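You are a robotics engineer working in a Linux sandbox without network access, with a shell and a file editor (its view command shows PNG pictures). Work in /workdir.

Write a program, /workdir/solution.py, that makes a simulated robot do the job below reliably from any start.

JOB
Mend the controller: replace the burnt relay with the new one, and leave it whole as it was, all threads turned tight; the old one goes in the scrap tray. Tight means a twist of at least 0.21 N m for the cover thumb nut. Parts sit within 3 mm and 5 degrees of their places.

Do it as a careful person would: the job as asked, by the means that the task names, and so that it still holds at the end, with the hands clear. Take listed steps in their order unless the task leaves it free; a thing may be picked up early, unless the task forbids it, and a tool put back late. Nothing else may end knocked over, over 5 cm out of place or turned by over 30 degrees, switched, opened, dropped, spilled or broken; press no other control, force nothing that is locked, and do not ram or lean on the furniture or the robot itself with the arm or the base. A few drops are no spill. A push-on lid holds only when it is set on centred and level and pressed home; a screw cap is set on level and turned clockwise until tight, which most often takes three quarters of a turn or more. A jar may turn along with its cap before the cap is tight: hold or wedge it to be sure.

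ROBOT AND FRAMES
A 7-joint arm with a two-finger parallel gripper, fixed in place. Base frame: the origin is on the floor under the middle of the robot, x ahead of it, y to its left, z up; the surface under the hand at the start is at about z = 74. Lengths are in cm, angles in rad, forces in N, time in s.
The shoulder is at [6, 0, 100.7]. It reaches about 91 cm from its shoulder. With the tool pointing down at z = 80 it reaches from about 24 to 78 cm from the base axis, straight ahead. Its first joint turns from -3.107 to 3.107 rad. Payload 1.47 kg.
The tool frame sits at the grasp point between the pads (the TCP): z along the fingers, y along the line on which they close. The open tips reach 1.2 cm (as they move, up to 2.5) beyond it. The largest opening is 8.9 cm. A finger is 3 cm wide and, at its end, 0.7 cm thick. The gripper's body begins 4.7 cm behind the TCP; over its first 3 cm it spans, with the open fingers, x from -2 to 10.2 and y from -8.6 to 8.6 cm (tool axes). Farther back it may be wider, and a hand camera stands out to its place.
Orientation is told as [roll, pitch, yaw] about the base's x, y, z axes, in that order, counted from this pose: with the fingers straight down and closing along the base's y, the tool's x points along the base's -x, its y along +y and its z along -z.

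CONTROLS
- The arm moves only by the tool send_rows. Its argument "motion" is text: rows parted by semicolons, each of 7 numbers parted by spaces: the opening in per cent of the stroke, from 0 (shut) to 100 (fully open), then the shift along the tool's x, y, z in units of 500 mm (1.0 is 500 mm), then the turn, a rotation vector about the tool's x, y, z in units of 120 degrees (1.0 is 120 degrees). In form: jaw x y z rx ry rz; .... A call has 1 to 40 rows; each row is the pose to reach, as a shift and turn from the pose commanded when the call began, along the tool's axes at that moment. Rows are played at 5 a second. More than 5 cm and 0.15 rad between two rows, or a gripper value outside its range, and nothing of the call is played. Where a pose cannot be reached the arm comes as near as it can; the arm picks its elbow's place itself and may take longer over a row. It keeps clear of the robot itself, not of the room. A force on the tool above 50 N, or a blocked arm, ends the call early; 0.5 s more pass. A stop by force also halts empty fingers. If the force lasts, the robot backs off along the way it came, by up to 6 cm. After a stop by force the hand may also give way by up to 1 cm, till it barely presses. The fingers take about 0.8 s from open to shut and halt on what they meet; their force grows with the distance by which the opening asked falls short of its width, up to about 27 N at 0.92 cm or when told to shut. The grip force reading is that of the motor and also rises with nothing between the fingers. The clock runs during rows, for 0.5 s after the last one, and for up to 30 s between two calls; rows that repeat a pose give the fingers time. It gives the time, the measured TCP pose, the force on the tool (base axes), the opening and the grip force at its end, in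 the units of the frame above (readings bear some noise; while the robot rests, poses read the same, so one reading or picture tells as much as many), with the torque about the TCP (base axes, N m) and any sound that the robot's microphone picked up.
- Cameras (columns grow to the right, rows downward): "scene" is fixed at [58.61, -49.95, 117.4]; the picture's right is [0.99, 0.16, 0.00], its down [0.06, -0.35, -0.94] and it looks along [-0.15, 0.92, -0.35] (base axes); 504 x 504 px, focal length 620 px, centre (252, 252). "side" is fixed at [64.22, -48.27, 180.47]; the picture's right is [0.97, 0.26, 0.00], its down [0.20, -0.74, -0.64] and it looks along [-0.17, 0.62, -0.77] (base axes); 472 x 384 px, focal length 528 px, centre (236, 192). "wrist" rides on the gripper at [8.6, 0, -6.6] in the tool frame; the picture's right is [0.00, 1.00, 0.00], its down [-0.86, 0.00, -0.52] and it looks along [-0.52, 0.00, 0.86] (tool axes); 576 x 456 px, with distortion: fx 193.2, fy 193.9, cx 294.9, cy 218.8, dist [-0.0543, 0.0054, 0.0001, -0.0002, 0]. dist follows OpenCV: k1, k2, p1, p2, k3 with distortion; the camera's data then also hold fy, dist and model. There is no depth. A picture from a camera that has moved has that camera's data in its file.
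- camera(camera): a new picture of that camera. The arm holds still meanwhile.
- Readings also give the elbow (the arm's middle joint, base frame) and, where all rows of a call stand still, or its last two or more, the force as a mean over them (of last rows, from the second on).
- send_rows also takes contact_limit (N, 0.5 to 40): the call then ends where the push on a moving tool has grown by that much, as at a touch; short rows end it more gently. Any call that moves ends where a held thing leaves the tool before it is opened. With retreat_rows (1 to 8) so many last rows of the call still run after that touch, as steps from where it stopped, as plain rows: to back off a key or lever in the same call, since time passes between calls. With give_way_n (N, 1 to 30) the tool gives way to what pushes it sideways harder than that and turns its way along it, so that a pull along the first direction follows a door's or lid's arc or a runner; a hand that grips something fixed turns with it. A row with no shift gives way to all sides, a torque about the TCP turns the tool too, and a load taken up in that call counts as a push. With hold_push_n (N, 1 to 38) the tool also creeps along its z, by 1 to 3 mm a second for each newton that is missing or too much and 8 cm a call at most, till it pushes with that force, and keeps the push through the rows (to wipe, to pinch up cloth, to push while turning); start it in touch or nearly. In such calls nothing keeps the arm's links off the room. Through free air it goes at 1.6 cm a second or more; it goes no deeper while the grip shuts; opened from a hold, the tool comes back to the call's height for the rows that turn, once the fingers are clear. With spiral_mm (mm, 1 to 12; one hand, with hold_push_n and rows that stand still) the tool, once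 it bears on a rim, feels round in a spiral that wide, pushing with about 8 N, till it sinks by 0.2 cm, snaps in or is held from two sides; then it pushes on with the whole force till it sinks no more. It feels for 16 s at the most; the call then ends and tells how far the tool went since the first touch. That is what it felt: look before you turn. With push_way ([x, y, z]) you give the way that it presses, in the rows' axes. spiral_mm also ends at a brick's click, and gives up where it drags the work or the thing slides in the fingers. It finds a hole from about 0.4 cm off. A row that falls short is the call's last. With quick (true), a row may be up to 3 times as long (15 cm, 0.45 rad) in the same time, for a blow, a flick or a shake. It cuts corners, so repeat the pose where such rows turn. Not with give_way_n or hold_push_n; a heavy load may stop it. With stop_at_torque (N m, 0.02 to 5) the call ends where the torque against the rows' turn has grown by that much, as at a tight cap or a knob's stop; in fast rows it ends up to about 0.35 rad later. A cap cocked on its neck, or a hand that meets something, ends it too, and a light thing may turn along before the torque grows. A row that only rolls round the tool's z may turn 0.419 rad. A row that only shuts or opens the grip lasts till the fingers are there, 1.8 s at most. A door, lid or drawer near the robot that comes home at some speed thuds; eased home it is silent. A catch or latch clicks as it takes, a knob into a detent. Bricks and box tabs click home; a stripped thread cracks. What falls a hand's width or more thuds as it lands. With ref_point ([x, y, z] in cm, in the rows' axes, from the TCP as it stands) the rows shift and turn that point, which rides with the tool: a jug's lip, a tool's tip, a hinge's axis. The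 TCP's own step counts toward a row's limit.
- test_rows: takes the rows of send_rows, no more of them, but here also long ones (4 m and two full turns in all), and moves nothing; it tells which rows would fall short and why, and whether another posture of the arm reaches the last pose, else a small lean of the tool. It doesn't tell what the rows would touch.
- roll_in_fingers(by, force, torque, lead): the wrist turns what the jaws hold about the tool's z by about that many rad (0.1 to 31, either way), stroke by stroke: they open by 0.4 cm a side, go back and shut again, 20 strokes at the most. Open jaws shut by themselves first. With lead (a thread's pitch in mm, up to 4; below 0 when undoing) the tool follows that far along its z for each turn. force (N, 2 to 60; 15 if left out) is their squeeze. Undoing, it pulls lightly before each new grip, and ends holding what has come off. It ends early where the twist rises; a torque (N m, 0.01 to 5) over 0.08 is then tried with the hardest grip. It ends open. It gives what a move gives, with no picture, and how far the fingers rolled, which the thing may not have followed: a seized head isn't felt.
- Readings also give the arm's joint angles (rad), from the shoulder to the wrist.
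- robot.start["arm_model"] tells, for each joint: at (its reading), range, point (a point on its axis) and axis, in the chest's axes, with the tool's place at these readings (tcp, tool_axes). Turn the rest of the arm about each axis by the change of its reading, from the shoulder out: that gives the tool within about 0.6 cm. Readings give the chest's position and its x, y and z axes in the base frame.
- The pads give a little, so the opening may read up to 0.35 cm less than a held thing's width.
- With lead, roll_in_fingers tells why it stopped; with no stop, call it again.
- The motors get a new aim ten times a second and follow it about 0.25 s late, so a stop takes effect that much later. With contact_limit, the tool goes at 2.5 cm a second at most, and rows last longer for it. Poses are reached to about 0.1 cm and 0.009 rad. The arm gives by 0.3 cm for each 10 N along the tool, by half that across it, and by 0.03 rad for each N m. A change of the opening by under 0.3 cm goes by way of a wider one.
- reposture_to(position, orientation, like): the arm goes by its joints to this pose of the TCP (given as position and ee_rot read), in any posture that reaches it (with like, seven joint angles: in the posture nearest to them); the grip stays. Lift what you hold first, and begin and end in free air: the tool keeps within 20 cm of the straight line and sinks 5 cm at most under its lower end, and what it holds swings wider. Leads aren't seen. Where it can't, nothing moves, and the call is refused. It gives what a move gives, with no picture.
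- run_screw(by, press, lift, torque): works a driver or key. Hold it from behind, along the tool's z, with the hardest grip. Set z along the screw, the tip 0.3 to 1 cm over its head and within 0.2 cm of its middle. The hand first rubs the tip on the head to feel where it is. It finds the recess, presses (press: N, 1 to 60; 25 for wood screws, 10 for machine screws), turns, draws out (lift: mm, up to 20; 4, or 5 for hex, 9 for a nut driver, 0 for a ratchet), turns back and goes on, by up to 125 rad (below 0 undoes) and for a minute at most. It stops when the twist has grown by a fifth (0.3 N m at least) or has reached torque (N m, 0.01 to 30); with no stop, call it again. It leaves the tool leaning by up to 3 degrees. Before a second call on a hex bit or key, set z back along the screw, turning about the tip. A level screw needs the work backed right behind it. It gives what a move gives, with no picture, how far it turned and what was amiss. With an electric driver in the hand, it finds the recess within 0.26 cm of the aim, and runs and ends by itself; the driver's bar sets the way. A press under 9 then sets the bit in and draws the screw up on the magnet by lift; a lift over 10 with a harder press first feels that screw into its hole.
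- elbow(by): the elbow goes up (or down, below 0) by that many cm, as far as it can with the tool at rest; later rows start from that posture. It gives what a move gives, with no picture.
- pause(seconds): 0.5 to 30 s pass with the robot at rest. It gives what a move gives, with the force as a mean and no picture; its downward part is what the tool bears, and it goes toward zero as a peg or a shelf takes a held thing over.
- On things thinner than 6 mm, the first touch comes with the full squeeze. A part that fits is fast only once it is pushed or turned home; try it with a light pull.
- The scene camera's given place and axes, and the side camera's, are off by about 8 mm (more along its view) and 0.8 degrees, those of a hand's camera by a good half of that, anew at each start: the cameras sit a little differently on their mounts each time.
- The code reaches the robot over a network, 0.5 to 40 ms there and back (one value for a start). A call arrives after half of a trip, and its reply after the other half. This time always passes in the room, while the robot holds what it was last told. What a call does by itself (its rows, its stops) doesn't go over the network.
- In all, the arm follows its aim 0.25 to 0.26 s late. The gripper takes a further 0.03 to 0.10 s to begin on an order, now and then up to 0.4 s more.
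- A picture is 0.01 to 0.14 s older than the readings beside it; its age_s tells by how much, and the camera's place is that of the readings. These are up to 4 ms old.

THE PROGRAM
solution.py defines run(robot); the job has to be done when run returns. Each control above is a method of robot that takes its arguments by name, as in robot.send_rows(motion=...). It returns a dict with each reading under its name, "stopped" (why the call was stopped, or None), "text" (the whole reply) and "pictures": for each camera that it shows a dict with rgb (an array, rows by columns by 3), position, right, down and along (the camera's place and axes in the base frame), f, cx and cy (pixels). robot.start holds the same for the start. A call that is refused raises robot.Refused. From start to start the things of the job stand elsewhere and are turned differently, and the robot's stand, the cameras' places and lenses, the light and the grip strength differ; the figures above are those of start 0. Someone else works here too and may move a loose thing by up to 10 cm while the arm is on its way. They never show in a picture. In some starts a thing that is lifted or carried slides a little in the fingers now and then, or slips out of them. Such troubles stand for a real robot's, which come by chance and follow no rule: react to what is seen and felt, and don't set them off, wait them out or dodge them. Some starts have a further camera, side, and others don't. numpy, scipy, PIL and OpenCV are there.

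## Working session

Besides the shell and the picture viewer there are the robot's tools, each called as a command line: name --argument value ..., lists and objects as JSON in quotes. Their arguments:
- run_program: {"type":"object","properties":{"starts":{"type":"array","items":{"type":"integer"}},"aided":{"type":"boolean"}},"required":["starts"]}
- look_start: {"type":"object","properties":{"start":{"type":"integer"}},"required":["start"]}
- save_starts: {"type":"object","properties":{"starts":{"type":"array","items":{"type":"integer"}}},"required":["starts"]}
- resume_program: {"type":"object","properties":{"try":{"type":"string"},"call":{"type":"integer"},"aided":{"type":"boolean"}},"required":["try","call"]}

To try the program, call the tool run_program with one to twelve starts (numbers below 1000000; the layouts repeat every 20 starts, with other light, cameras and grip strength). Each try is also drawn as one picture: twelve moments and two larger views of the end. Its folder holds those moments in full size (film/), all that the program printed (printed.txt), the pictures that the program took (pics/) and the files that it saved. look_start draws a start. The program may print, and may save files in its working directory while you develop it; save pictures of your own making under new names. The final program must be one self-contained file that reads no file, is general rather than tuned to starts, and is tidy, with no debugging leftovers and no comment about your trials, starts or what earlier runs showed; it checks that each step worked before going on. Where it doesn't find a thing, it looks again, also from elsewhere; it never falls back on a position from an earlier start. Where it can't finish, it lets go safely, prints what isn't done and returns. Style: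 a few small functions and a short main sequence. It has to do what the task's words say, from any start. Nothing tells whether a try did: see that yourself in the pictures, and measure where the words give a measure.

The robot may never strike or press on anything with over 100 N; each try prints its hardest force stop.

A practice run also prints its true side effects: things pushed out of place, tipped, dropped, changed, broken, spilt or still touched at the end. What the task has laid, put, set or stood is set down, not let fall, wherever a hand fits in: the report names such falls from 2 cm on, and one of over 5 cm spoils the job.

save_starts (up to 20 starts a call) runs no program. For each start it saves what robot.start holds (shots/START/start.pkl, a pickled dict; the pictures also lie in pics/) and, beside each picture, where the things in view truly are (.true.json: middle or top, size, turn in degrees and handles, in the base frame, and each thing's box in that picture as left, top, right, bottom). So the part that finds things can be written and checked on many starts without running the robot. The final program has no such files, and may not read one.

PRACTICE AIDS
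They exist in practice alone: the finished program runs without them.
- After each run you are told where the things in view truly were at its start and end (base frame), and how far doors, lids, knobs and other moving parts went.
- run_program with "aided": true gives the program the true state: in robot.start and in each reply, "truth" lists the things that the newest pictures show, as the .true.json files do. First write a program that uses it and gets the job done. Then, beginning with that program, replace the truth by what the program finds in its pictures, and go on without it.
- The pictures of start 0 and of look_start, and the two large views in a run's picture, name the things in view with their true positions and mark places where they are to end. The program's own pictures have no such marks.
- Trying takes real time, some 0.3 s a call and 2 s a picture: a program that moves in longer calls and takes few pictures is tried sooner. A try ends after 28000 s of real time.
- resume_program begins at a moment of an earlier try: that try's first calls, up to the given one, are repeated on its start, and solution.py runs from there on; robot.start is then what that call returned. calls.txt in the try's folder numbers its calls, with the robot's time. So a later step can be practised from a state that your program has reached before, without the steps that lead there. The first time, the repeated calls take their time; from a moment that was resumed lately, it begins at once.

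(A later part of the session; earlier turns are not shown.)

```bash
cd /workdir/dev; ls; cat mk.sh; wc -l main.py wrap.py; sed -n 1,420p main.py
```

```text
a.py
b.py
drops.py
e1.py
e2.py
e3.py
e4.py
e5.py
e6.py
e7.py
ed.py
inhand.py
lg.py
lib0.py
lib1.py
lib2.py
main.py
main_v1.py
main_v2.py
main_v3.py
mk.sh
mont.py
mounts.pkl
show.py
slips.py
t1.py
t2.py
t3.py
t4.py
t5.py
u1.py
u10.py
u2.py
u3.py
u4.py
u5.py
u6.py
u7.py
u8.py
u9.py
v1.py
vis.py
wrap.py
#!/bin/bash
# usage: mk.sh CAP 'DROPS dict'
cd /workdir/dev; (cat main.py wrap.py; echo "CAP = ${1:-900}"; echo "DROPS = ${2:-dict()}") > ../solution.py; python -c "import ast;ast.parse(open('../solution.py').read())"
 1085 main.py
  123 wrap.py
 1208 total
"""Mends the kiln controller: opens it, swaps the burnt relay for the new one and closes it again.

Lengths are in cm and angles in rad; poses are 4 x 4 matrices. A part's own frame has its origin under
its middle, x along its long side and z up. Parts are found by fitting their outlines to pictures.
"""
import itertools
from dataclasses import dataclass, replace
from functools import cached_property

import cv2
import numpy as np
from numpy.linalg import inv, norm
from scipy.spatial.transform import Rotation


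class Retry(Exception):
    """A step went wrong in a way that another attempt may put right."""


# ---------------------------------------------------------------- geometry

def pose(x=0., y=0., z=0., rx=0., ry=0., rz=0.):
    T = np.eye(4)
    T[:3, :3], T[:3, 3] = Rotation.from_rotvec([rx, ry, rz]).as_matrix(), [x, y, z]
    return T


def numbers(T):
    """The shift and the rotation vector of a pose."""
    return np.r_[T[:3, 3], Rotation.from_matrix(T[:3, :3]).as_rotvec()]


def moved(T, points):
    return np.asarray(points, float) @ T[:3, :3].T + T[:3, 3]


def turned(T, by):
    """The pose turned on the spot; the turn is told in the base's axes."""
    return pose(*T[:3, 3]) @ by @ pose(*-T[:3, 3]) @ T


def heading(T):
    return np.arctan2(-T[0, 1], T[1, 1])


def azimuth(T):
    return np.arctan2(T[1, 3], T[0, 3])


def tilt(axis, onto):
    """The least turn that lays an axis along another, either way round, as a rotation vector."""
    return Rotation.align_vectors(onto, axis * np.copysign(1, axis @ onto))[0].as_rotvec()


def wrap(angle):
    return (angle + np.pi) % (2 * np.pi) - np.pi


def box(xs, ys, zs):
    return np.array(list(itertools.product(xs, ys, zs)), float)


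def disc(radius, z):
    return np.array([[radius * np.cos(a), radius * np.sin(a), z] for a in np.arange(16) * np.pi / 8])


def behind(block, eye, points):
    """Which points a block, given by its corners, hides from the eye."""
    t = (np.array([block.min(0) + .02, block.max(0) - .02])[:, None] - eye) / (points - eye + 1e-9)
    enter, leave = t.min(0).max(1), t.max(0).min(1)
    return (enter < leave) & (enter < 1) & (leave > 0)


def gaps(block, points):
    """How far points are from a block."""
    return norm(np.maximum(block.min(0) - points, points - block.max(0)).clip(0), axis=1)


# ---------------------------------------------------------------- the parts and the hand

@dataclass(eq=False)
class Part:
    name: str
    patches: list               # (corners, colour) of convex patches; the search starts from the first
    solid: np.ndarray           # the block that is gripped, and that hides what is behind it
    marks: callable = None      # gives the pixels of a view that look like the first patch
    rests: tuple = (np.eye(4),)  # the ways in which it can lie
    turns: int = 1              # how many headings to try; 0 for a round part
    lit: bool = False           # its upper face stands out as pale
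    good: float = .6            # the score from which a fit is believed

    @cached_property
    def corners(self):
        return np.concatenate([self.solid] + [corners for corners, _ in self.patches])

    @cached_property
    def span(self):
        return np.ptp(self.corners, axis=0).max()

    @cached_property
    def hold(self):
        """The middle and the size of what the fingers close on."""
        block = self.solid if self.span > 10 else self.corners
        return (block.min(0) + block.max(0)) / 2, np.ptp(block, axis=0)

    def look(self, T):
        """What the part looks like in this pose."""
        return self if self.turns or abs(T[2, 2]) > .7 else DIM_NUT

    def apart(self, A, B):
        """The farthest that a point of the part is from itself in the two poses."""
        points = self.corners if self.turns else self.solid * [0, 0, 1]
        return norm(moved(A, points) - moved(B, points), axis=1).max()


QUARTER = np.pi / 2
R, G, B, BROWN = np.eye(4)                      # a picture's channels; a colour is how they rise into a patch
RED, YELLOW, BLUE, ORANGE, PALE, DARK, SOOTY = R - G, G - B, B - R, .2 * R + 1.2 * (G - B), G, -G, -R
TABLE = 74.                                     # roughly; the survey measures it
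RIM, LID, STUD_TOP = 7.4, 7.7, 8.4              # heights over the table
STUD_X, SLOT_XS, RELAY_Z, BAR_Z = 10.8, (-6.2, 0, 6.2), 1.3, 6.3


def hues(low, high):
    return lambda view: cv2.morphologyEx(np.uint8((view.hue > low) & (view.hue < high)), cv2.MORPH_OPEN, np.ones((2, 2)))


def dark_spots(pixels):
    def marks(view):
        around = cv2.morphologyEx(view.rgb.min(2), cv2.MORPH_CLOSE, np.ones((pixels, pixels)))
        return (view.rgb.max(2) < .6 * around) & (view.channels @ BROWN < 15)
    return marks


def cover_patches(bottom, top):
    slots = [(box([x - .2, x + .2], [3, 6.6], [top]), -RED) for x in np.arange(-5, 6) * 1.2]
    return [(box([-6, 6], [-6.5, -3.1], [top]), YELLOW), (box([-13, 13], [-8, 8], [bottom, top]), RED)] + slots


HANDLE, SHELL = box([-3.5, 3.5], [-.8, .8], [.3, 2.7]), box([-13, 13], [-8, 8], [0, RIM])
BODY, STRIP = box([-1.37, 1.37], [-1.67, 1.67], [.83, 4.97]), box([-11.9, 11.9], [-1.1, 1.1], [0, .8])
LABELS = [(box([-1.3, 1.3], [y], [2.7, 4.6]), PALE) for y in (-1.67, 1.67)]
PINS = [(box([x - .28, x + .28], [y], [0, .8]), YELLOW) for x in (-.7, .7) for y in (-.85, .85)]
HOLES = [(disc(.43, .8) + [x, 0, 0], .6 * B - R) for x in (-STUD_X, STUD_X)]
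LIES = (pose(), pose(rx=QUARTER), pose(ry=QUARTER), pose(rx=np.pi))
BLOCK = box([-3, 3], [-3, 3], [0, 2.2])
TUMBLES = Rotation.from_quat(np.random.default_rng(0).normal(size=(120, 4))).as_rotvec()
TUB = np.r_[box([-5.97, 5.97], [-4.5, 4.5], [0, 3]), box([-5.5, 5.5], [-4.97, 4.97], [0, 3])]
BORE, KNURL = (disc(.34, 1.4), DARK), (np.r_[disc(1.38, 0), disc(1.38, 1.4)], SOOTY)

CONTROLLER = Part('controller', cover_patches(0, LID), HANDLE + [0, 0, RIM], hues(45, 70), turns=2)
ROUGHLY = replace(CONTROLLER, good=.45)
CASE = Part('case', [(SHELL, RED)], SHELL * .01)
SHUT_CASE = Part('case', [(SHELL * [1, 1, LID / RIM], RED)], SHELL * .01)
COVER = Part('cover', cover_patches(0, .3), HANDLE, hues(45, 70), turns=2)
BAR = Part('keeper bar', [(STRIP, ORANGE)] + HOLES, STRIP, hues(12, 38), turns=2, good=.55)
RELAY = Part('new relay', [(BODY, BLUE)] + LABELS + PINS, BODY, hues(200, 245), LIES, 8, lit=True, good=.55)
BURNT = Part('burnt relay', [(BODY, BROWN + .4 * R - .7 * G)] + PINS, BODY, lambda view: view.channels @ BROWN > 15, LIES[:3], 8, good=.42)
TRAY = Part('scrap tray', [(TUB, YELLOW)], TUB * .01, hues(41, 70), turns=8)
HOLDER = Part('wooden holder', [(BLOCK, R - B)], BLOCK, hues(20, 42), turns=1, good=.5)
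STUD = Part('stud', [(disc(.21, 0), B)], disc(.1, -1), turns=0)
NUT = Part('nut', [BORE, (disc(1.32, 1.4), PALE)], box([-1.4, 1.4], [-1.4, 1.4], [0, 1.4]), dark_spots(17), turns=0, good=.42)
DIM_NUT = Part('nut on its edge, or in the fingers', [KNURL], disc(.1, .7), dark_spots(41), LIES[1:2], 4, good=.5)
NUTS = {side: replace(NUT, name=f'{word} thumb nut') for side, word in ((1, 'right'), (-1, 'left'))}
LONG = COVER, BAR

WALLS = [box([-13, 13], [y], [0, RIM]) for y in (-8, 8)] + [box([x], [-8, 8], [0, RIM]) for x in (-13, 13)]
FIXTURES = [box([3, 8.7], [3.7, 7.2], [0, 4.8]), box([-8.6, 8.6], [-6.8, -4.9], [0, 2.7])]   # transformer, terminals
FIXTURES += [box([x - 1.9, x + 1.9], [-2.3, 2.3], [0, 3]) for x in SLOT_XS]
FIXTURES += [box([x - .4, x + .4], [-.4, .4], [0, STUD_TOP]) for x in (-STUD_X, STUD_X)]
BACKDROP = [box([-32, 32], [11.5 + .4 * z, 40], [0, z + 5]) for z in range(0, 25, 5)]  # kept free for the leaflet
PARKING = {NUTS[1]: (-3, -14), NUTS[-1]: (-11, -14), COVER: (-30, 0), BAR: (-32, -13.5), RELAY: (7, -15), BURNT: (7, -15)}
LOOKOUTS = [(-27, 3), (0, -8), (26, 3), (0, 3), (36, -8), (-36, -8), (16, -8), (-16, -8)]

DOWN = pose(ry=np.pi)           # the tool pointing down
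TIP = 2.47                      # from the tool's origin to the fingertips
LENS = pose(8.6, 0, -6.6, ry=-.543) @ pose(rz=QUARTER)
STROKE, PITCH = 2.5, .1         # how far the wrist turns each way on a nut, and the thread's pitch
LEAN = .96                      # of the hand that takes a lying relay to stand it up
FLAT, LOOSE = np.array([2, 2, 0, 0, 0, .5]), np.array([2, 2, 1, .1, .1, .5])


def upright(tool):
    return pose(*tool[:3, 3], rz=heading(tool)) @ DOWN


def hand_points(opening):
    """Points all over the hand, in the tool's frame."""
    half = opening / 2
    fingers = [box([-1.5, 0, 1.5], [-y, y], [z]) for y, z in ((half + .7, TIP), (half + 1.1, .5), (half + 2.5, -1.5), (half + 4, -4))]
    return np.concatenate(fingers + [box(np.linspace(-2, 10, 9), np.linspace(-4.5, 4.5, 7), [-4.7, -8]),
                                     box([-4.5, 0, 4.5], [-4.5, 0, 4.5], [-10, -14, -18, -22])])


# ---------------------------------------------------------------- seeing

class View:
    """A picture with its camera. With an opening it is the hand's camera, and the hand is masked.

    The mount corrects the camera's place; grey is the colour in which it shows the table.
    """

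    def __init__(self, picture, opening=None, mount=np.eye(4), grey=np.full(3, 128.)):
        self.given = np.eye(4)
        self.given[:3] = np.transpose([picture[key] for key in ('right', 'down', 'along', 'position')])
        self.pose = self.given @ mount
        self.focal, self.centre = np.array([picture['f'], picture.get('fy', picture['f'])]), np.array([picture['cx'], picture['cy']])
        self.dist = np.array(picture.get('dist', np.zeros(5)), float)
        self.rgb = cv2.GaussianBlur(np.float32(picture['rgb'] * (grey.mean() / grey)), (0, 0), .6)
        hue, saturation, value = cv2.split(cv2.cvtColor(self.rgb, cv2.COLOR_RGB2HSV))
        self.hue = hue * (saturation > .3) * (saturation * value > 10)
        warm, dull = cv2.split(-np.diff(np.log(self.rgb + 3)))
        brown = (170 * dull - 25).clip(0, 50) * (warm > .45 * dull) * (warm < 2 * dull) * (warm + dull < 1.1)
        brown *= cv2.dilate(self.rgb[..., 0], np.ones((5, 5))) < 2.2 * grey.mean()      # bare wood is much paler than the table
        self.channels, self.masks = np.dstack([self.rgb, cv2.GaussianBlur(brown, (0, 0), 1)]), {}
        self.clear = np.pad(np.ones(np.subtract(self.rgb.shape[:2], 6), np.uint8), 3)
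        if opening is not None:
            self.mask_hand(opening / 2)

    def mask_hand(self, half):
        self.clear[int(self.centre[1] + .76 * self.focal[1]):] = 0
        tip = TIP + .15 - .06 * half ** 2
        finger = np.r_[box([-1.6, 1.6], [half + .25, half + 1], [tip]), box([-1.6, 1.6], [half + .25, half + 1.6], [tip - 4])]
        link = np.r_[box([-2, 2], [half + .6, half + 2.8], [tip - 4]), box([-2, 2], [2, half + 4.5], [-5])]
        for corners, side in itertools.product((finger, link), (1, -1)):
            uv = self.pixels(corners * [1, side, 1], self.given @ inv(LENS))
            cv2.fillConvexPoly(self.clear, cv2.convexHull(np.int32(uv.round())), 0)

    def rays(self, points, T):
        q = moved(inv(self.pose) @ T, points)
        return q[:, :2] / np.maximum(q[:, 2:], .05)

    def pixels(self, points, T):
        xy = self.rays(points, T)
        r = np.minimum((xy ** 2).sum(1, keepdims=True), 5)
        k1, k2, p1, p2, k3 = self.dist
        bent = xy * (1 + k1 * r + k2 * r ** 2 + k3 * r ** 3 + 2 * xy @ [[p2], [p1]]) + r * [p2, p1]
        return bent * self.focal + self.centre

    def on_level(self, uv, z):
        """Where the rays through these pixels meet the height z."""
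        xy = cv2.undistortPoints(((uv - self.centre) / self.focal)[:, None], np.eye(3), self.dist)[:, 0]
        rays = np.c_[xy, np.ones(len(xy))] @ self.pose[:3, :3].T
        return self.pose[:3, 3] + rays * (z - self.pose[2, 3]) / np.minimum(rays[:, 2:], -1e-3)

    def colours(self, points, T):
        """The colours at these points of the frame T, and which of the points are in sight."""
        uv = self.pixels(points, T)[None]
        return sample(self.rgb, uv)[0], sample(self.clear, uv)[0] > 0

    def mask(self, part):
        """The pixels that look like the part's first patch."""
        if part.marks not in self.masks:
            self.masks[part.marks] = np.uint8(part.marks(self)) & self.clear
        return self.masks[part.marks]

    def stands_out(self, part, T):
        """By how much more the part's first patch is marked than what lies around it; 0 if it is mostly hidden."""
        hull = cv2.convexHull(np.int32(self.pixels(part.patches[0][0], T).round().clip(-999, 999)))
        left, top = (hull.min((0, 1)) - 5).clip(0, np.subtract(self.clear.shape[::-1], 1))
        right, bottom = (hull.max((0, 1)) + 6).clip(1)
        clear, mask = self.clear[top:bottom, left:right], self.mask(part)[top:bottom, left:right]
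        inside = cv2.fillConvexPoly(0 * clear, hull - np.int32([left, top]), 1) & clear
        around = cv2.dilate(inside, np.ones((11, 11))) & clear & ~inside
        return (inside.sum() > (.4 if part.span > 10 else .75) * cv2.contourArea(hull)) * (cv2.mean(mask, inside)[0] - cv2.mean(mask, around)[0])

    def outline(self, part, T):
        """The points of the patches' outlines that are in sight, their pixels, inward normals and colours."""
        top = part.solid[np.argsort(moved(T, part.solid)[:, 2])[4:]]
        points, sides, inks = [], [], []
        for corners, ink in part.patches + [(top, PALE)] * part.lit:
            flat = np.float32(self.rays(corners, T) * self.focal)
            ring = cv2.convexHull(flat, returnPoints=False)[:, 0]
            if points and cv2.contourArea(flat[ring]) < .7 * cv2.arcLength(flat[ring], True):
                continue
            side = corners[np.roll(ring, -1)] - corners[ring]
            count = np.ceil(12 * norm(side, axis=1) / (norm(side, axis=1).sum() + .01) ** .5 + 1e-6).astype(int)
            which = np.repeat(np.arange(len(ring)), count)
            share = (np.arange(len(which)) - (count.cumsum() - count)[which] + .5) / count[which]
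            points.append(corners[ring][which] + share[:, None] * side[which])
            sides.append(side[which])
            inks += [ink] * len(which)
        points = np.concatenate(points)
        uv = self.pixels(points, T)
        along = self.pixels(points + 1e-3 * np.concatenate(sides), T) - uv
        normals = along[:, ::-1] * [-1, 1] / (norm(along, axis=1, keepdims=True) + 1e-12)
        seen = (sample(self.clear, uv[None])[0] > 0) & ~behind(part.solid, moved(inv(T), self.pose[:3, 3]), points)
        return points[seen], uv[seen], normals[seen], np.float32(inks)[seen]

    def edges(self, uv, normals, inks, reach):
        """How many pixels along each normal the colour sets in, and how clearly, from 0 to 1."""
        steps = np.arange(-reach - 2, reach + 2.1, .5)
        line = sample(self.channels, uv[:, None] + steps[:, None] * normals[:, None])
        rise, toned = (((v[:, 4:] - v[:, :-4]) * inks[:, None]).sum(2).clip(0) for v in (line, 16 * np.sqrt(line + 4)))
        steps, inner = steps[2:-2], toned[:, 1:-1]
        peaks = inner * (inner >= toned[:, :-2]) * (inner > toned[:, 2:])
        best = (np.sqrt(peaks) * np.exp(-(steps[1:-1] / reach) ** 2)).argmax(1)
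        near = rise ** 3 * (abs(steps - steps[best + 1, None]) < 1.6) + 1e-9
        return near @ steps / near.sum(1), (peaks[np.arange(len(uv)), best] / 15).clip(0, 1)


def sample(image, uv):
    return cv2.remap(image, np.float32(uv.clip(-9, 9999)), None, cv2.INTER_LINEAR)


def fit(part, guess, views, slack, reach, rounds=6, axes=np.eye(4), lens_slack=np.zeros(6)):
    """Draws the part's outline onto the edges in the views; gives its pose, a score and a correction of the lens.

    The slack tells how far the pose may be off along and about the axes; the reach, how far off edges are sought.
    """
    frame = pose(*guess[:3, 3] - axes[:3, 3]) @ axes
    sigma, p = np.r_[slack, lens_slack], np.zeros(12)
    free = np.flatnonzero(sigma)
    nudges, prior = 1e-4 * np.eye(12)[free], sigma[free] ** -2.

    def placed(p, view=None):
        T = frame @ pose(*p[:6]) @ inv(frame) @ guess
        return view.pose @ inv(view.pose @ pose(*p[6:])) @ T if view and lens_slack.any() else T

    for k in range(rounds):
        rows = []
        for view in views:
            points, uv, normals, inks = view.outline(part, placed(p, view))
            if len(points) < 8:
                return guess, 0., np.eye(4)
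            pixels = max(2, round(reach * .6 ** k * view.focal[0] / norm(guess[:3, 3] - view.pose[:3, 3])))
            slopes = [((view.pixels(points, placed(p + nudge, view)) - uv) * normals).sum(1) / 1e-4 for nudge in nudges]
            rows.append([*view.edges(uv, normals, inks, pixels), *slopes])
        gap, weight, *slopes = np.hstack(rows)
        J, step = np.transpose(slopes), np.zeros(len(free))
        for width in (pixels, pixels / 2, pixels / 4):
            w = weight / (1 + ((gap - J @ step) / width) ** 2) ** 2
            step = np.linalg.solve(J.T * w @ J + np.diag(prior), J.T * w @ gap - prior * p[free])
        p[free] += step
    return placed(p), np.mean(weight * np.exp(-(gap - J @ step) ** 2 / 2)), pose(*p[6:])


def refine(part, guess, views, slack=LOOSE, reach=.8, axes=np.eye(4)):
    """Fits the large patches first and then all; gives the pose and its score."""
    large = replace(part, patches=part.patches[:2]) if len(part.patches) > 9 else part
    T = fit(large, guess, views, slack, reach, axes=axes)[0]
    return fit(part, T, views, slack, .2, 2, axes)[:2]


def guesses(part, view, levels):
    """Poses in which the part, resting at one of these heights, would account for a blob of its marks."""
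    mark = part.patches[0][0]
    size, borders = np.ptp(mark, axis=0).max(), cv2.findContours(view.mask(part), cv2.RETR_LIST, cv2.CHAIN_APPROX_NONE)[0]
    for level, rest in itertools.product(levels, part.rests):
        rest = pose(z=level - moved(rest, part.corners)[:, 2].min()) @ rest
        middle = moved(rest, mark.mean(0))
        for blob in (border[:, 0] for border in borders if len(border) > min(24, 5 * size)):
            (x, y), sides, angle = cv2.minAreaRect(np.float32(view.on_level(blob, middle[2])[:, :2]))
            for turn in np.linspace(0, 360, max(1, part.turns), endpoint=False) if .4 < max(sides) / size < 1.9 else ():
                yield pose(x, y, rz=np.radians(angle + 90 * (sides[1] > sides[0]) + turn)) @ pose(*-middle[:2]) @ rest


def detect(part, views, levels, allowed, slack, known=()):
    """The part's best pose in these views, or None, and by how much its score is better than need be."""
    def marked(T):
        return np.mean([view.stands_out(part, T) for view in views])

    def best(fits, count):
        return sorted(fits, key=lambda found: found[1] + .5 * marked(found[0]))[-count:]

    reach = min(2, .3 * part.span)
    starts = best(((T, 0) for T in guesses(part, views[-1], levels) if allowed(T)), 32)
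    rough = best((fit(part, T, views, slack, reach, 4)[:2] for T, _ in starts), 6)
    fits = (refine(part, T, views, slack, reach) for T in [T for T, _ in rough] + list(known))
    found = best(((T, score - part.good) for T, score in fits if score > part.good and marked(T) > .3 and allowed(T)), 1)
    return found[0] if found else (None, -1)


def resting(part, T, place):
    """The part set down on this place in eight headings, and tilted a little from T to bring a face down."""
    turn = tilt(T[:3, abs(T[2, :3]).argmax()], [0, 0, 1])
    T = pose(0, 0, 0, *turn * .35 / max(.35, norm(turn))) @ T
    T = pose(*-moved(T, part.solid.mean(0))[:2], -moved(T, part.corners)[:, 2].min()) @ T
    return [place @ pose(rz=k * QUARTER / 2 - heading(T)) @ T for k in range(8)]


# ---------------------------------------------------------------- moving

class Arm:
    def __init__(self, robot):
        self.robot, self.holding = robot, 0     # the width of what is held
        self.twist = 0.                         # the wrist's angle when the hand stands upright and faces outwards
        self.note(robot.start)
        self.opening = self.width

    def note(self, reply):
        self.tool = pose(*reply['position'], *Rotation.from_euler('xyz', reply['ee_rot']).as_rotvec()) @ DOWN
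        self.width, self.joints, self.text = reply['gripper_width'], reply['joint angles'], reply['text']
        self.wrist = self.joints[6]
        if self.tool[2, 2] < -.95:
            self.twist = self.wrist - azimuth(self.tool) + heading(self.tool)
        if self.holding and (self.width < self.holding - .45 or 'left the tool' in self.text):
            self.holding = 0
            raise Retry('it slipped out of the fingers')
        return reply['stopped']

    def twisted(self):
        return abs(self.joints[2]) + abs(self.joints[4]) > 1.2

    def motion(self, rows):
        """The text for rows of six numbers, each relative to the pose at which they begin."""
        scale = np.repeat([50, np.radians(120)], 3)
        return '; '.join(' '.join(f'{x:.6f}' for x in [min(100, self.opening / .089), *row / scale]) for row in np.array(rows))

    def play(self, rows, **guard):
        """Plays rows; tells whether the guard ended them."""
        stopped = self.note(self.robot.send_rows(motion=self.motion(rows), **guard))
        if stopped and not guard:
            raise Retry(stopped)
        return bool(stopped)

    def fingers(self, opening):
        self.opening, self.holding = opening, 0
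        self.play(np.zeros((2, 6)))
```

```bash
cd /workdir/dev; sed -n 420,800p main.py
```

```text
    def turn_to(self, target):
        """The turn about the vertical that keeps the wrist off its stops, and the upright wrist's angle after it."""
        now, wrist = (wrap(self.twist + azimuth(T) - heading(T)) for T in (self.tool, target))
        return wrap(azimuth(target) - azimuth(self.tool)) + now - wrist, wrist

    def path(self, target, step, angle=.14):
        """Poses from here to the target. A leaning hand stands upright while it makes a wide turn."""
        turn = self.turn_to(target)[0]
        stops = [np.r_[T[:3, 3], heading(self.tool) + by, numbers(inv(upright(T)) @ T)[3:]] for T, by in ((self.tool, 0), (target, turn))]
        if abs(turn) > .3:
            stops[1:1] = [stop * [1, 1, 1, 1, 0, 0, 0] for stop in stops if norm(stop[4:]) > .2]
        legs = [np.linspace(a, b, int(max(norm((b - a)[:3]) / step, norm((b - a)[3:], 1) / angle)) + 2)[1:] for a, b in zip(stops, stops[1:])]
        return [pose(*p[:3], rz=p[3]) @ DOWN @ pose(0, 0, 0, *p[4:]) for p in np.concatenate([stops[:1]] + legs)]

    def move(self, target, step=3., **guard):
        """Goes straight towards the target and comes to rest; tells whether the guard ended the move."""
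        path = self.path(target, step)
        for k in range(0, len(path) - 1, 20):
            rows = [numbers(inv(path[k]) @ T) for T in path[k + 1:k + 21]]
            stopped = self.play(rows + rows[-1:] * 2 * (k + 21 >= len(path)), **guard)
            if stopped or 'out of reach' in self.text:
                break
        return stopped

    def rise(self, by, step=3., **guard):
        return self.move(pose(z=by) @ self.tool, step, **guard)

    def reaches(self, target):
        rows = [numbers(inv(self.tool) @ T) for T in self.path(target, 30, 1)[1:]]
        for before, row in zip(rows, rows[1:]):
            if before[3:] @ row[3:] < -2:       # the turn has passed half a circle
                row[3:] *= 1 - 2 * np.pi / norm(row[3:])
        return abs(self.turn_to(target)[1]) < 3.05 and 'every row is in reach' in self.robot.test_rows(motion=self.motion(rows))['text']

    def settle(self, target, lever=0.):
        """Creeps onto the target till a point that far from the tool is well within a millimetre."""
        for _ in range(6):
            error = numbers(inv(self.tool) @ target)
            if norm(error[:3]) > 2 or norm(error[3:]) > .1:
                raise Retry('the hand does not get there')
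            if norm(error[:2]) + lever * abs(error[5]) < .06 + .002 * lever and norm(error[3:5]) < .012:
                return
            self.play([.7 * error] * 3)

    def roll(self, wrist, pitch=0., rate=.41, **guard):
        """Turns the wrist to this angle, clockwise from above as it grows, following a thread of this pitch."""
        angles = np.linspace(0, wrist - self.wrist, int(abs(wrist - self.wrist) / rate) + 2)[1:]
        return self.play([[0, 0, pitch * a / (2 * np.pi), 0, 0, a] for a in angles], **guard)

    def regrip(self, wrist):
        """Lets go of a nut on its thread, turns the hand to this angle and grips again."""
        self.fingers(3.7)
        self.roll(wrist)
        self.fingers(0)

    def comes_off(self):
        """Pulls lightly at what is in the fingers; if it holds, the hand goes back."""
        height = self.tool[2, 3]
        if self.rise(.8, .2, contact_limit=4):
            self.rise(height - self.tool[2, 3])
            return False
        return True


# ---------------------------------------------------------------- the bench: where things are, and handling them

class Bench:
    def __init__(self, robot):
        self.robot, self.arm = robot, Arm(robot)
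        self.calibration = ()                       # of the hand's camera: its mount and the table's grey
        self.case, self.slot = pose(z=TABLE), None  # the controller's pose, and the burnt relay's x in it
        self.where, self.fitted = {}, set()         # the parts' poses, and the parts that are in their seats
        self.clutter = None                         # the points of the table that are not bare
        self.part, self.held = None, None           # the part taken last, and its pose in the tool's frame
        self.bumps = []                             # the places where the fingertips have met something

    def at(self, *place, **turn):
        """A pose told in the frame of the controller's case."""
        return self.case @ pose(*place, **turn)

    def middle(self, part, T):
        """The place of a part's middle in the case's frame."""
        return moved(inv(self.case) @ T, part.solid.mean(0))

    def in_case(self, part):
        return gaps(SHELL, [self.middle(part, self.where[part])])[0] < .01 and part not in LONG

    def others(self, part):
        return [(T, other.corners) for other, T in self.where.items() if other is not part]

    def picture(self):
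        return self.robot.camera(camera='wrist')['pictures']['wrist']

    def look(self, place=None):
        """A view of the hand's camera: from here, or from as near to this pose of the tool as is well in reach."""
        if place is not None:
            if self.arm.twisted() and not self.arm.holding:
                self.unwind()
            self.travel(pose(*place[:2, 3] * min(0, 71 / norm(place[:2, 3]) - 1)) @ place)
        return View(self.picture(), self.arm.width, *self.calibration)

    def look_from(self, x, y, z=21, facing=-QUARTER):
        """A picture with the camera over this place of the case's frame and the tool at this height."""
        return self.look(self.at(x, y, z, rz=facing) @ DOWN @ pose(-LENS[0, 3]))

    def travel(self, target):
        """Up, across, and down as far towards the target as is clear of everything on the table."""
        arm, points = self.arm, hand_points(self.arm.width)
        if arm.holding:
            points = np.r_[points, moved(self.held, self.part.corners)]
        tops = [moved(T, corners)[:, 2].max() for T, corners in self.others(arm.holding and self.part)]
        safe = max(tops + [self.case[2, 3] + STUD_TOP]) + 1.2 - min((points @ T[2, :3]).min() for T in (arm.tool, upright(target), target))
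        if arm.tool[2, 3] < safe - .4:
            arm.rise(safe - arm.tool[2, 3], 2)
        arm.move(pose(z=max(0, safe - target[2, 3])) @ target, 2.5 if arm.holding else 4)

    def unwind(self):
        """Brings the elbow up, and the arm back to its plain posture if it has twisted itself."""
        self.arm.note(self.robot.elbow(by=20))
        if self.arm.twisted():
            self.arm.rise(self.case[2, 3] + 33 - self.arm.tool[2, 3])
            x, y, z = self.at(0, -10, 33)[:3, 3]
            like = [np.arctan2(y, x), 0, 0, 2, 0, 2, 0]
            self.arm.note(self.robot.reposture_to(position=[x, y, z], orientation=[0, 0, wrap(like[0] + np.pi)], like=like))

    def crowding(self, tool, opening, part):
        """How much the hand would crowd other things in this pose, or have a wall in its sight line."""
        hand, eye = moved(tool, hand_points(opening)), moved(inv(self.case) @ tool, LENS[:3, 3])
        relays = [BODY + [x, 0, RELAY_Z] for x in SLOT_XS if x != self.slot]
        blocks = [(self.case, block) for block in WALLS + FIXTURES + relays + BACKDROP] + self.others(part)
        hidden = any(behind(wall, eye, moved(inv(self.case) @ tool, [[0, 0, TIP]]))[0] for wall in WALLS)
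        room = np.array([gaps(block, moved(inv(T), hand)).min() for T, block in blocks + self.bumps])
        return hidden + sum(.5 * (1.5 - room).clip(0) ** 2 + 8 * (1 - room / .35).clip(0))

    def choose(self, options, part):
        """Of options (tool pose, width, cost), the one in reach that leaves the hand the most room."""
        def cost(option):
            tool, width, extra = option[:3]
            turn, wrist = np.abs(self.arm.turn_to(tool))
            outwards = tool[:2, 2] @ tool[:2, 3] / norm(tool[:2, 3])        # the wrist leans best to the side
            return self.crowding(tool, width + 1.6, part) + extra + 2 * abs(outwards - .15) + .03 * (turn + wrist) + max(0, wrist - 2.6)
        for option in sorted(options, key=cost):
            if self.arm.reaches(option[0]):
                return option
        raise Retry(f'the {part.name} is out of reach')

    def grips(self, part, T, lean=0.):
        """The options for taking a part that lies at T; a leaning hand leans towards the part's top end."""
        middle, size = part.hold

        def grip(y, z, along=0., aside=0., depth=2.4):
            axes = np.transpose([np.cross(y, z), y, z])
            half = abs(z @ T[:3, :3]) @ size / 2
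            placed = pose(*moved(T, middle), *Rotation.from_matrix(axes).as_rotvec())
            return placed @ pose(along + 1.5 * (part is BAR), aside, min(depth - min(half, 2.5), half - .17) - TIP)

        if not part.turns:
            for angle, along in itertools.product(np.arange(36) * np.pi / 18, (0, .9)):
                yield grip(self.at(rz=angle)[:3, 1], DOWN[:3, 2], along), size[0] + 1.2 * (abs(T[2, 2]) < .7), along
            return
        reach = min(4, .26 * size.max())
        shifts = box([0], [0], [2.4]) if part in self.fitted else box((0, reach, -reach), (0, .45, -.45), (2.4, 1.3))
        for across, sign in itertools.product((1,) if part in LONG else (0, 1, 2), (1, -1)):
            y = sign * T[:3, across]
            z = -T[:3, 2] * np.sign(T[2, 2]) if part is COVER else y * y[2] - [0, 0, 1]
            if part is BAR:                     # too narrow for its roll to be seen
                z = T[:3, 0] * T[2, 0] - [0, 0, 1]
                y = sign * np.cross(T[:3, 0], z) / norm(z)
            if abs(y[2]) > .72:
                continue
            tool = grip(y, z / norm(z))
            if lean and across < 2 and tool[:3, 0] @ T[:3, 2] < .5:
                yield pose(z=self.case[2, 3] + 3 - tool[2, 3]) @ tool @ pose(-2.2, ry=lean), size[across], 0
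            for shift in () if lean else shifts:
                yield grip(y, z / norm(z), *shift), size[across], .4 * abs(across - 1) + 2 * abs(y[2]) + 1.5 * sum(shift != shifts[0])

    def plausible(self, part, T, view, flat):
        """Whether the part could be there and in sight, and not be mistaken for another thing."""
        x, y, z = middle = self.middle(part, T)
        over_case = gaps(SHELL[:, :2], middle[None, :2])[0] < (12 if part in LONG else .5)
        if not (abs(x) < 50 and -22 < y < (20 if part is TRAY or abs(x) > 32 else 11.5) and -1 < z < (12 if over_case else 4.5)):
            return False
        if part in LONG:
            return part is COVER or T[:3, 0] @ self.case[:3, 0] > -.05     # the bar's ends look alike
        rivals = {HOLDER} if part is BURNT else set() if part.turns else {*PARKING, HOLDER} - {part}
        if any(gaps(other.solid, [moved(inv(S) @ self.case, middle)])[0] < 1 for other, S in self.where.items() if other in rivals):
            return False
        if not over_case:
            return not behind(SHELL, moved(inv(self.case), view.pose[:3, 3]), middle[None])[0]
        if not part.turns:
            return z > RIM
        return not flat and self.slot is not None and all(norm([x - slot, y]) > 2.5 for slot in SLOT_XS if slot != self.slot)

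    def spot(self, part, views, known=()):
        """The part's pose in these views, or None. It is taken to lie flat unless it clearly does not."""
        def search(look, heights, slack, known):
            levels = self.case[2, 3] + np.array(heights)
            return detect(look, views, levels, lambda T: self.plausible(part, T, views[-1], look is part), slack, known)

        flat, margin = search(part, [0] if part.turns else [0, LID], FLAT, [T for T in known if abs(T[2, :3]).max() > .9999])
        if margin > .1:
            return flat
        if part.turns:
            rests = [pose(0, 0, 0, *turn * (1 if part.rests[1:] else .17)) for turn in TUMBLES]
            askew, better = search(replace(part, rests=rests, turns=min(part.turns, 2)), np.arange(0, 8, 1.5), LOOSE, known)
        else:
            askew, better = search(DIM_NUT, [0, LID], FLAT, []) if flat is None else (None, -1)
        return askew if better > margin + .1 else flat

    def inspect(self, part):
        """Two pictures of the part from close by: from its side and over its grip, or from within the case's walls."""
        if self.in_case(part):
            x, y, _ = self.middle(part, self.where[part])
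            self.arm.opening = 5
            return [self.look_from(max(x - 4, -12), .6 * y, 13, 0), self.look_from(.9 * x, min(y + 5, 7), 13)]
        grip, width, _ = self.choose(self.grips(part, self.where[part]), part)
        hover = pose(z=6) @ upright(grip)
        aside = max((hover @ pose(-5, y) for y in (7, -7)), key=lambda S: norm((S - self.at(y=20))[:2, 3]))
        self.arm.opening = max(width + 1.6, 5)
        return [self.look(aside), self.look(hover)]

    def measure_case(self):
        """Measures the case's pose anew; the parts that are fitted go with it."""
        shape, before = SHUT_CASE if COVER in self.fitted else CASE, self.case
        views = [self.look_from(-6, 0, 17, 0), self.look_from(0, 3, 17)]
        for spread in ([0], [-8, -4, 0, 4, 8]):
            fits = [refine(shape, self.at(*shift), views, FLAT, 2.5) for shift in box(spread, spread, [0])]
            case, score = max(fits, key=lambda found: found[1])
            if score > shape.good:
                self.case = case
                self.where.update({part: case @ inv(before) @ self.where[part] for part in self.fitted})
                return views
        raise Retry('the case is not to be seen')

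    def find(self, part):
        """Looks for the part where it was last, then from all over the bench, and measures it from close by."""
        if part in self.fitted:
            self.measure_case()
            return self.where[part]
        last = self.where.get(part)
        near = moved(inv(self.case), last[:3, 3])[:2] if last is not None else (26, 3)
        lookouts = sorted(LOOKOUTS, key=lambda place: norm(np.subtract(place, near)))
        known = [last] * (last is not None)
        sightings = (self.spot(part, [self.look_from(x, y, 21, facing)], known) for facing in (-QUARTER, 0) for x, y in lookouts)
        for T in itertools.chain(known * (part is not self.part), sightings):
            for _ in range(3):
                if T is None:
                    break
                self.where[part] = T
                views = self.inspect(part)
                seen = self.spot(part, views, [T])
                if seen is not None and norm((seen - T)[:2, 3]) < 3:
                    self.where[part] = seen
                    return seen
                T = self.spot(part, [self.look()]) if seen is None else seen
        raise Retry(f'the {part.name} is not to be seen')

    def grasp(self, part, lean=0.):
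        """Finds the part, puts the open fingers round it and shuts them."""
        arm, T = self.arm, self.find(part)
        grip, width, _ = self.choose(self.grips(part, T, lean), part)
        arm.opening = width + 1.6
        self.travel(grip)
        arm.settle(pose(z=arm.tool[2, 3] - grip[2, 3]) @ grip)
        if arm.move(grip, .6, contact_limit=4):
            planned = moved(T, part.solid)[:, 2].max() - moved(grip, [0, 0, TIP])[2]
            if arm.tool[2, 3] + .15 - grip[2, 3] > .55 * planned:
                self.bumps += [(arm.tool, box([-1.5, 1.5], side * (arm.width / 2 + np.array([0, .7])), [TIP, 6])) for side in (1, -1)]
                raise Retry(f'something is in the way of the {part.name}')
            grip = pose(z=arm.tool[2, 3] + .15 - grip[2, 3]) @ grip
            arm.rise(.15)
        arm.settle(grip, 10 * (part in LONG))
        if part not in self.fitted and not self.in_case(part):
            seen, score = refine(part.look(T), T, [self.look()], FLAT * [1, 1, 0, 0, 0, .02], .4)
            if score < .6 * part.good or part.apart(seen, T) > .5:
                raise Retry(f'the {part.name} has moved')
        arm.fingers(0)
        least = width if T[2, 2] > .98 else np.ptp(part.solid, axis=0).min()
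        if arm.width < least - .35 or arm.width > width + (.35 if T[2, 2] > .98 else 1.3):
            raise Retry(f'the fingers missed the {part.name}')
        held = inv(arm.tool) @ T
        x, y, z = moved(held, part.hold[0])
        square = tilt(held[:3, abs(held[1, :3]).argmax()], [0, 1, 0]) * bool(part.turns)   # as the fingers have turned it
        self.held = pose(x, 0, z, *square) @ pose(-x, -y, -z) @ held
        if part.look(T) is DIM_NUT:
            self.held = pose(x, 0, z) @ LIES[1 if arm.width < 2 else 2] @ pose(z=-.7)

    def lift(self, part):
        """Lifts the part that is in the fingers off its place."""
        self.arm.holding, self.part, self.bumps = self.arm.width, part, []
        self.fitted.discard(part)
        if self.arm.rise(2.5, .5, contact_limit=30):
            self.arm.fingers(self.arm.width + 1.6)
            raise Retry(f'the {part.name} is caught')

    def take(self, part, lean=0.):
        self.grasp(part, lean)
        self.lift(part)

    def has_slid(self):
        """Looks how the part sits in the fingers, and tells whether that has changed."""
        part, tool, view = self.part, self.arm.tool, self.look()
        long, look, before = part in LONG, part if part.turns else DIM_NUT, tool @ self.held
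        clear = long or part is RELAY           # of the dark parts only a slide along the fingers can be seen
        slack = np.array([1, .1, 1, .005, .2, .02] if clear else [.01, .1, 1, .005, .005, .005])
        slides = box((0, -2.5, 2.5, -5, 5) if long else [0], (0, .7, 1.4), (0, -.25, .25) if clear else [0])
        kept, score = refine(look, before, [view], slack * [.03, .3, .03, 1, .02, 1], .15, tool)
        fits = [refine(look, tool @ pose(x, 0, z, ry=turn) @ self.held, [view], slack, 1.5 if long else .6, tool) for x, z, turn in slides]
        slid, better = max(fits, key=lambda found: found[1])
        self.scores = score, better
        if better > max(score + .15, look.good):
            kept = slid
        if long or part.apart(kept, before) > .25:
            self.held = inv(tool) @ kept
        return part.apart(kept, before) > .25

    def carry(self, targets):
        """Brings the held part over the handiest of these poses, and gives that pose."""
        for _ in range(3):
            target = self.choose([(T @ inv(self.held), self.arm.width, 0) for T in targets], self.part)[0] @ self.held
            self.travel(target @ inv(self.held))
            if not self.has_slid():
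                break
        return target

    def lower(self, target, beyond=.8):
        """Lowers the held part onto the target till it touches; gives how far above the target it then is."""
        arm, goal = self.arm, target @ inv(self.held)
        if not arm.move(pose(z=2.8) @ goal, .6, contact_limit=4):
            arm.settle(pose(z=2.8) @ goal, 10 * (self.part in LONG))
            arm.rise(goal[2, 3] - beyond - arm.tool[2, 3], .25, contact_limit=3.5)
        return (arm.tool - goal)[2, 3]

    def release(self, target):
        self.where[self.part] = target
        self.let_go()
        self.part = None

    def put(self, targets):
        """Sets the held part down by touch, in the handiest of these poses."""
        for _ in range(3):
            target = self.carry(targets)
            if self.lower(target, 2) < 2:
                return self.release(target)
            self.arm.rise(3, .5)
        raise Retry(f'the {self.part.name} does not go down')

    def seat(self, targets, push):
        """Lowers the held part into its seat, and feels for the way in if it is held up."""
        for _ in range(4):
            target = self.carry(targets)
            if self.lower(target) < .3:
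                return self.release(target)
            if not self.has_slid():
                self.arm.play(np.zeros((3, 6)), hold_push_n=push, spiral_mm=4)
                if (self.arm.tool @ self.held - target)[2, 3] < .45 or 'snap' in self.arm.text:
                    return self.release(target)
            self.arm.rise(3, .5)
        raise Retry(f'the {self.part.name} does not go into its seat')

    def let_go(self):
        """Opens the fingers and lifts them clear."""
        self.arm.fingers(self.arm.opening or self.arm.width + 1.4)
        self.arm.rise(3, .6)
        self.travel(self.arm.tool)

    def confirm(self, part, target):
        """Whether the part is seen at the target; if it is not at once, it is searched for."""
        seen, score = refine(part, target, [self.look()], FLAT, .4)
        if score < part.good or part.apart(seen, target) > .3:
            seen = self.find(part)
        self.where[part] = seen
        return part.apart(seen, target) < .45

    def free_place(self, part):
        """A bare piece of table for the part, as near to its parking place as there is one."""
        size = np.ptp(part.corners, axis=0) / 2 + (1 if part in LONG else 2.5)
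        patch = box(*(np.linspace(-s, s, int(2 * s) + 1) for s in size[:2]), [0])
        for shift in sorted(box(range(-16, 17), range(-8, 9), [0]), key=norm):
            place = self.at(*shift[:2] + PARKING[part])
```

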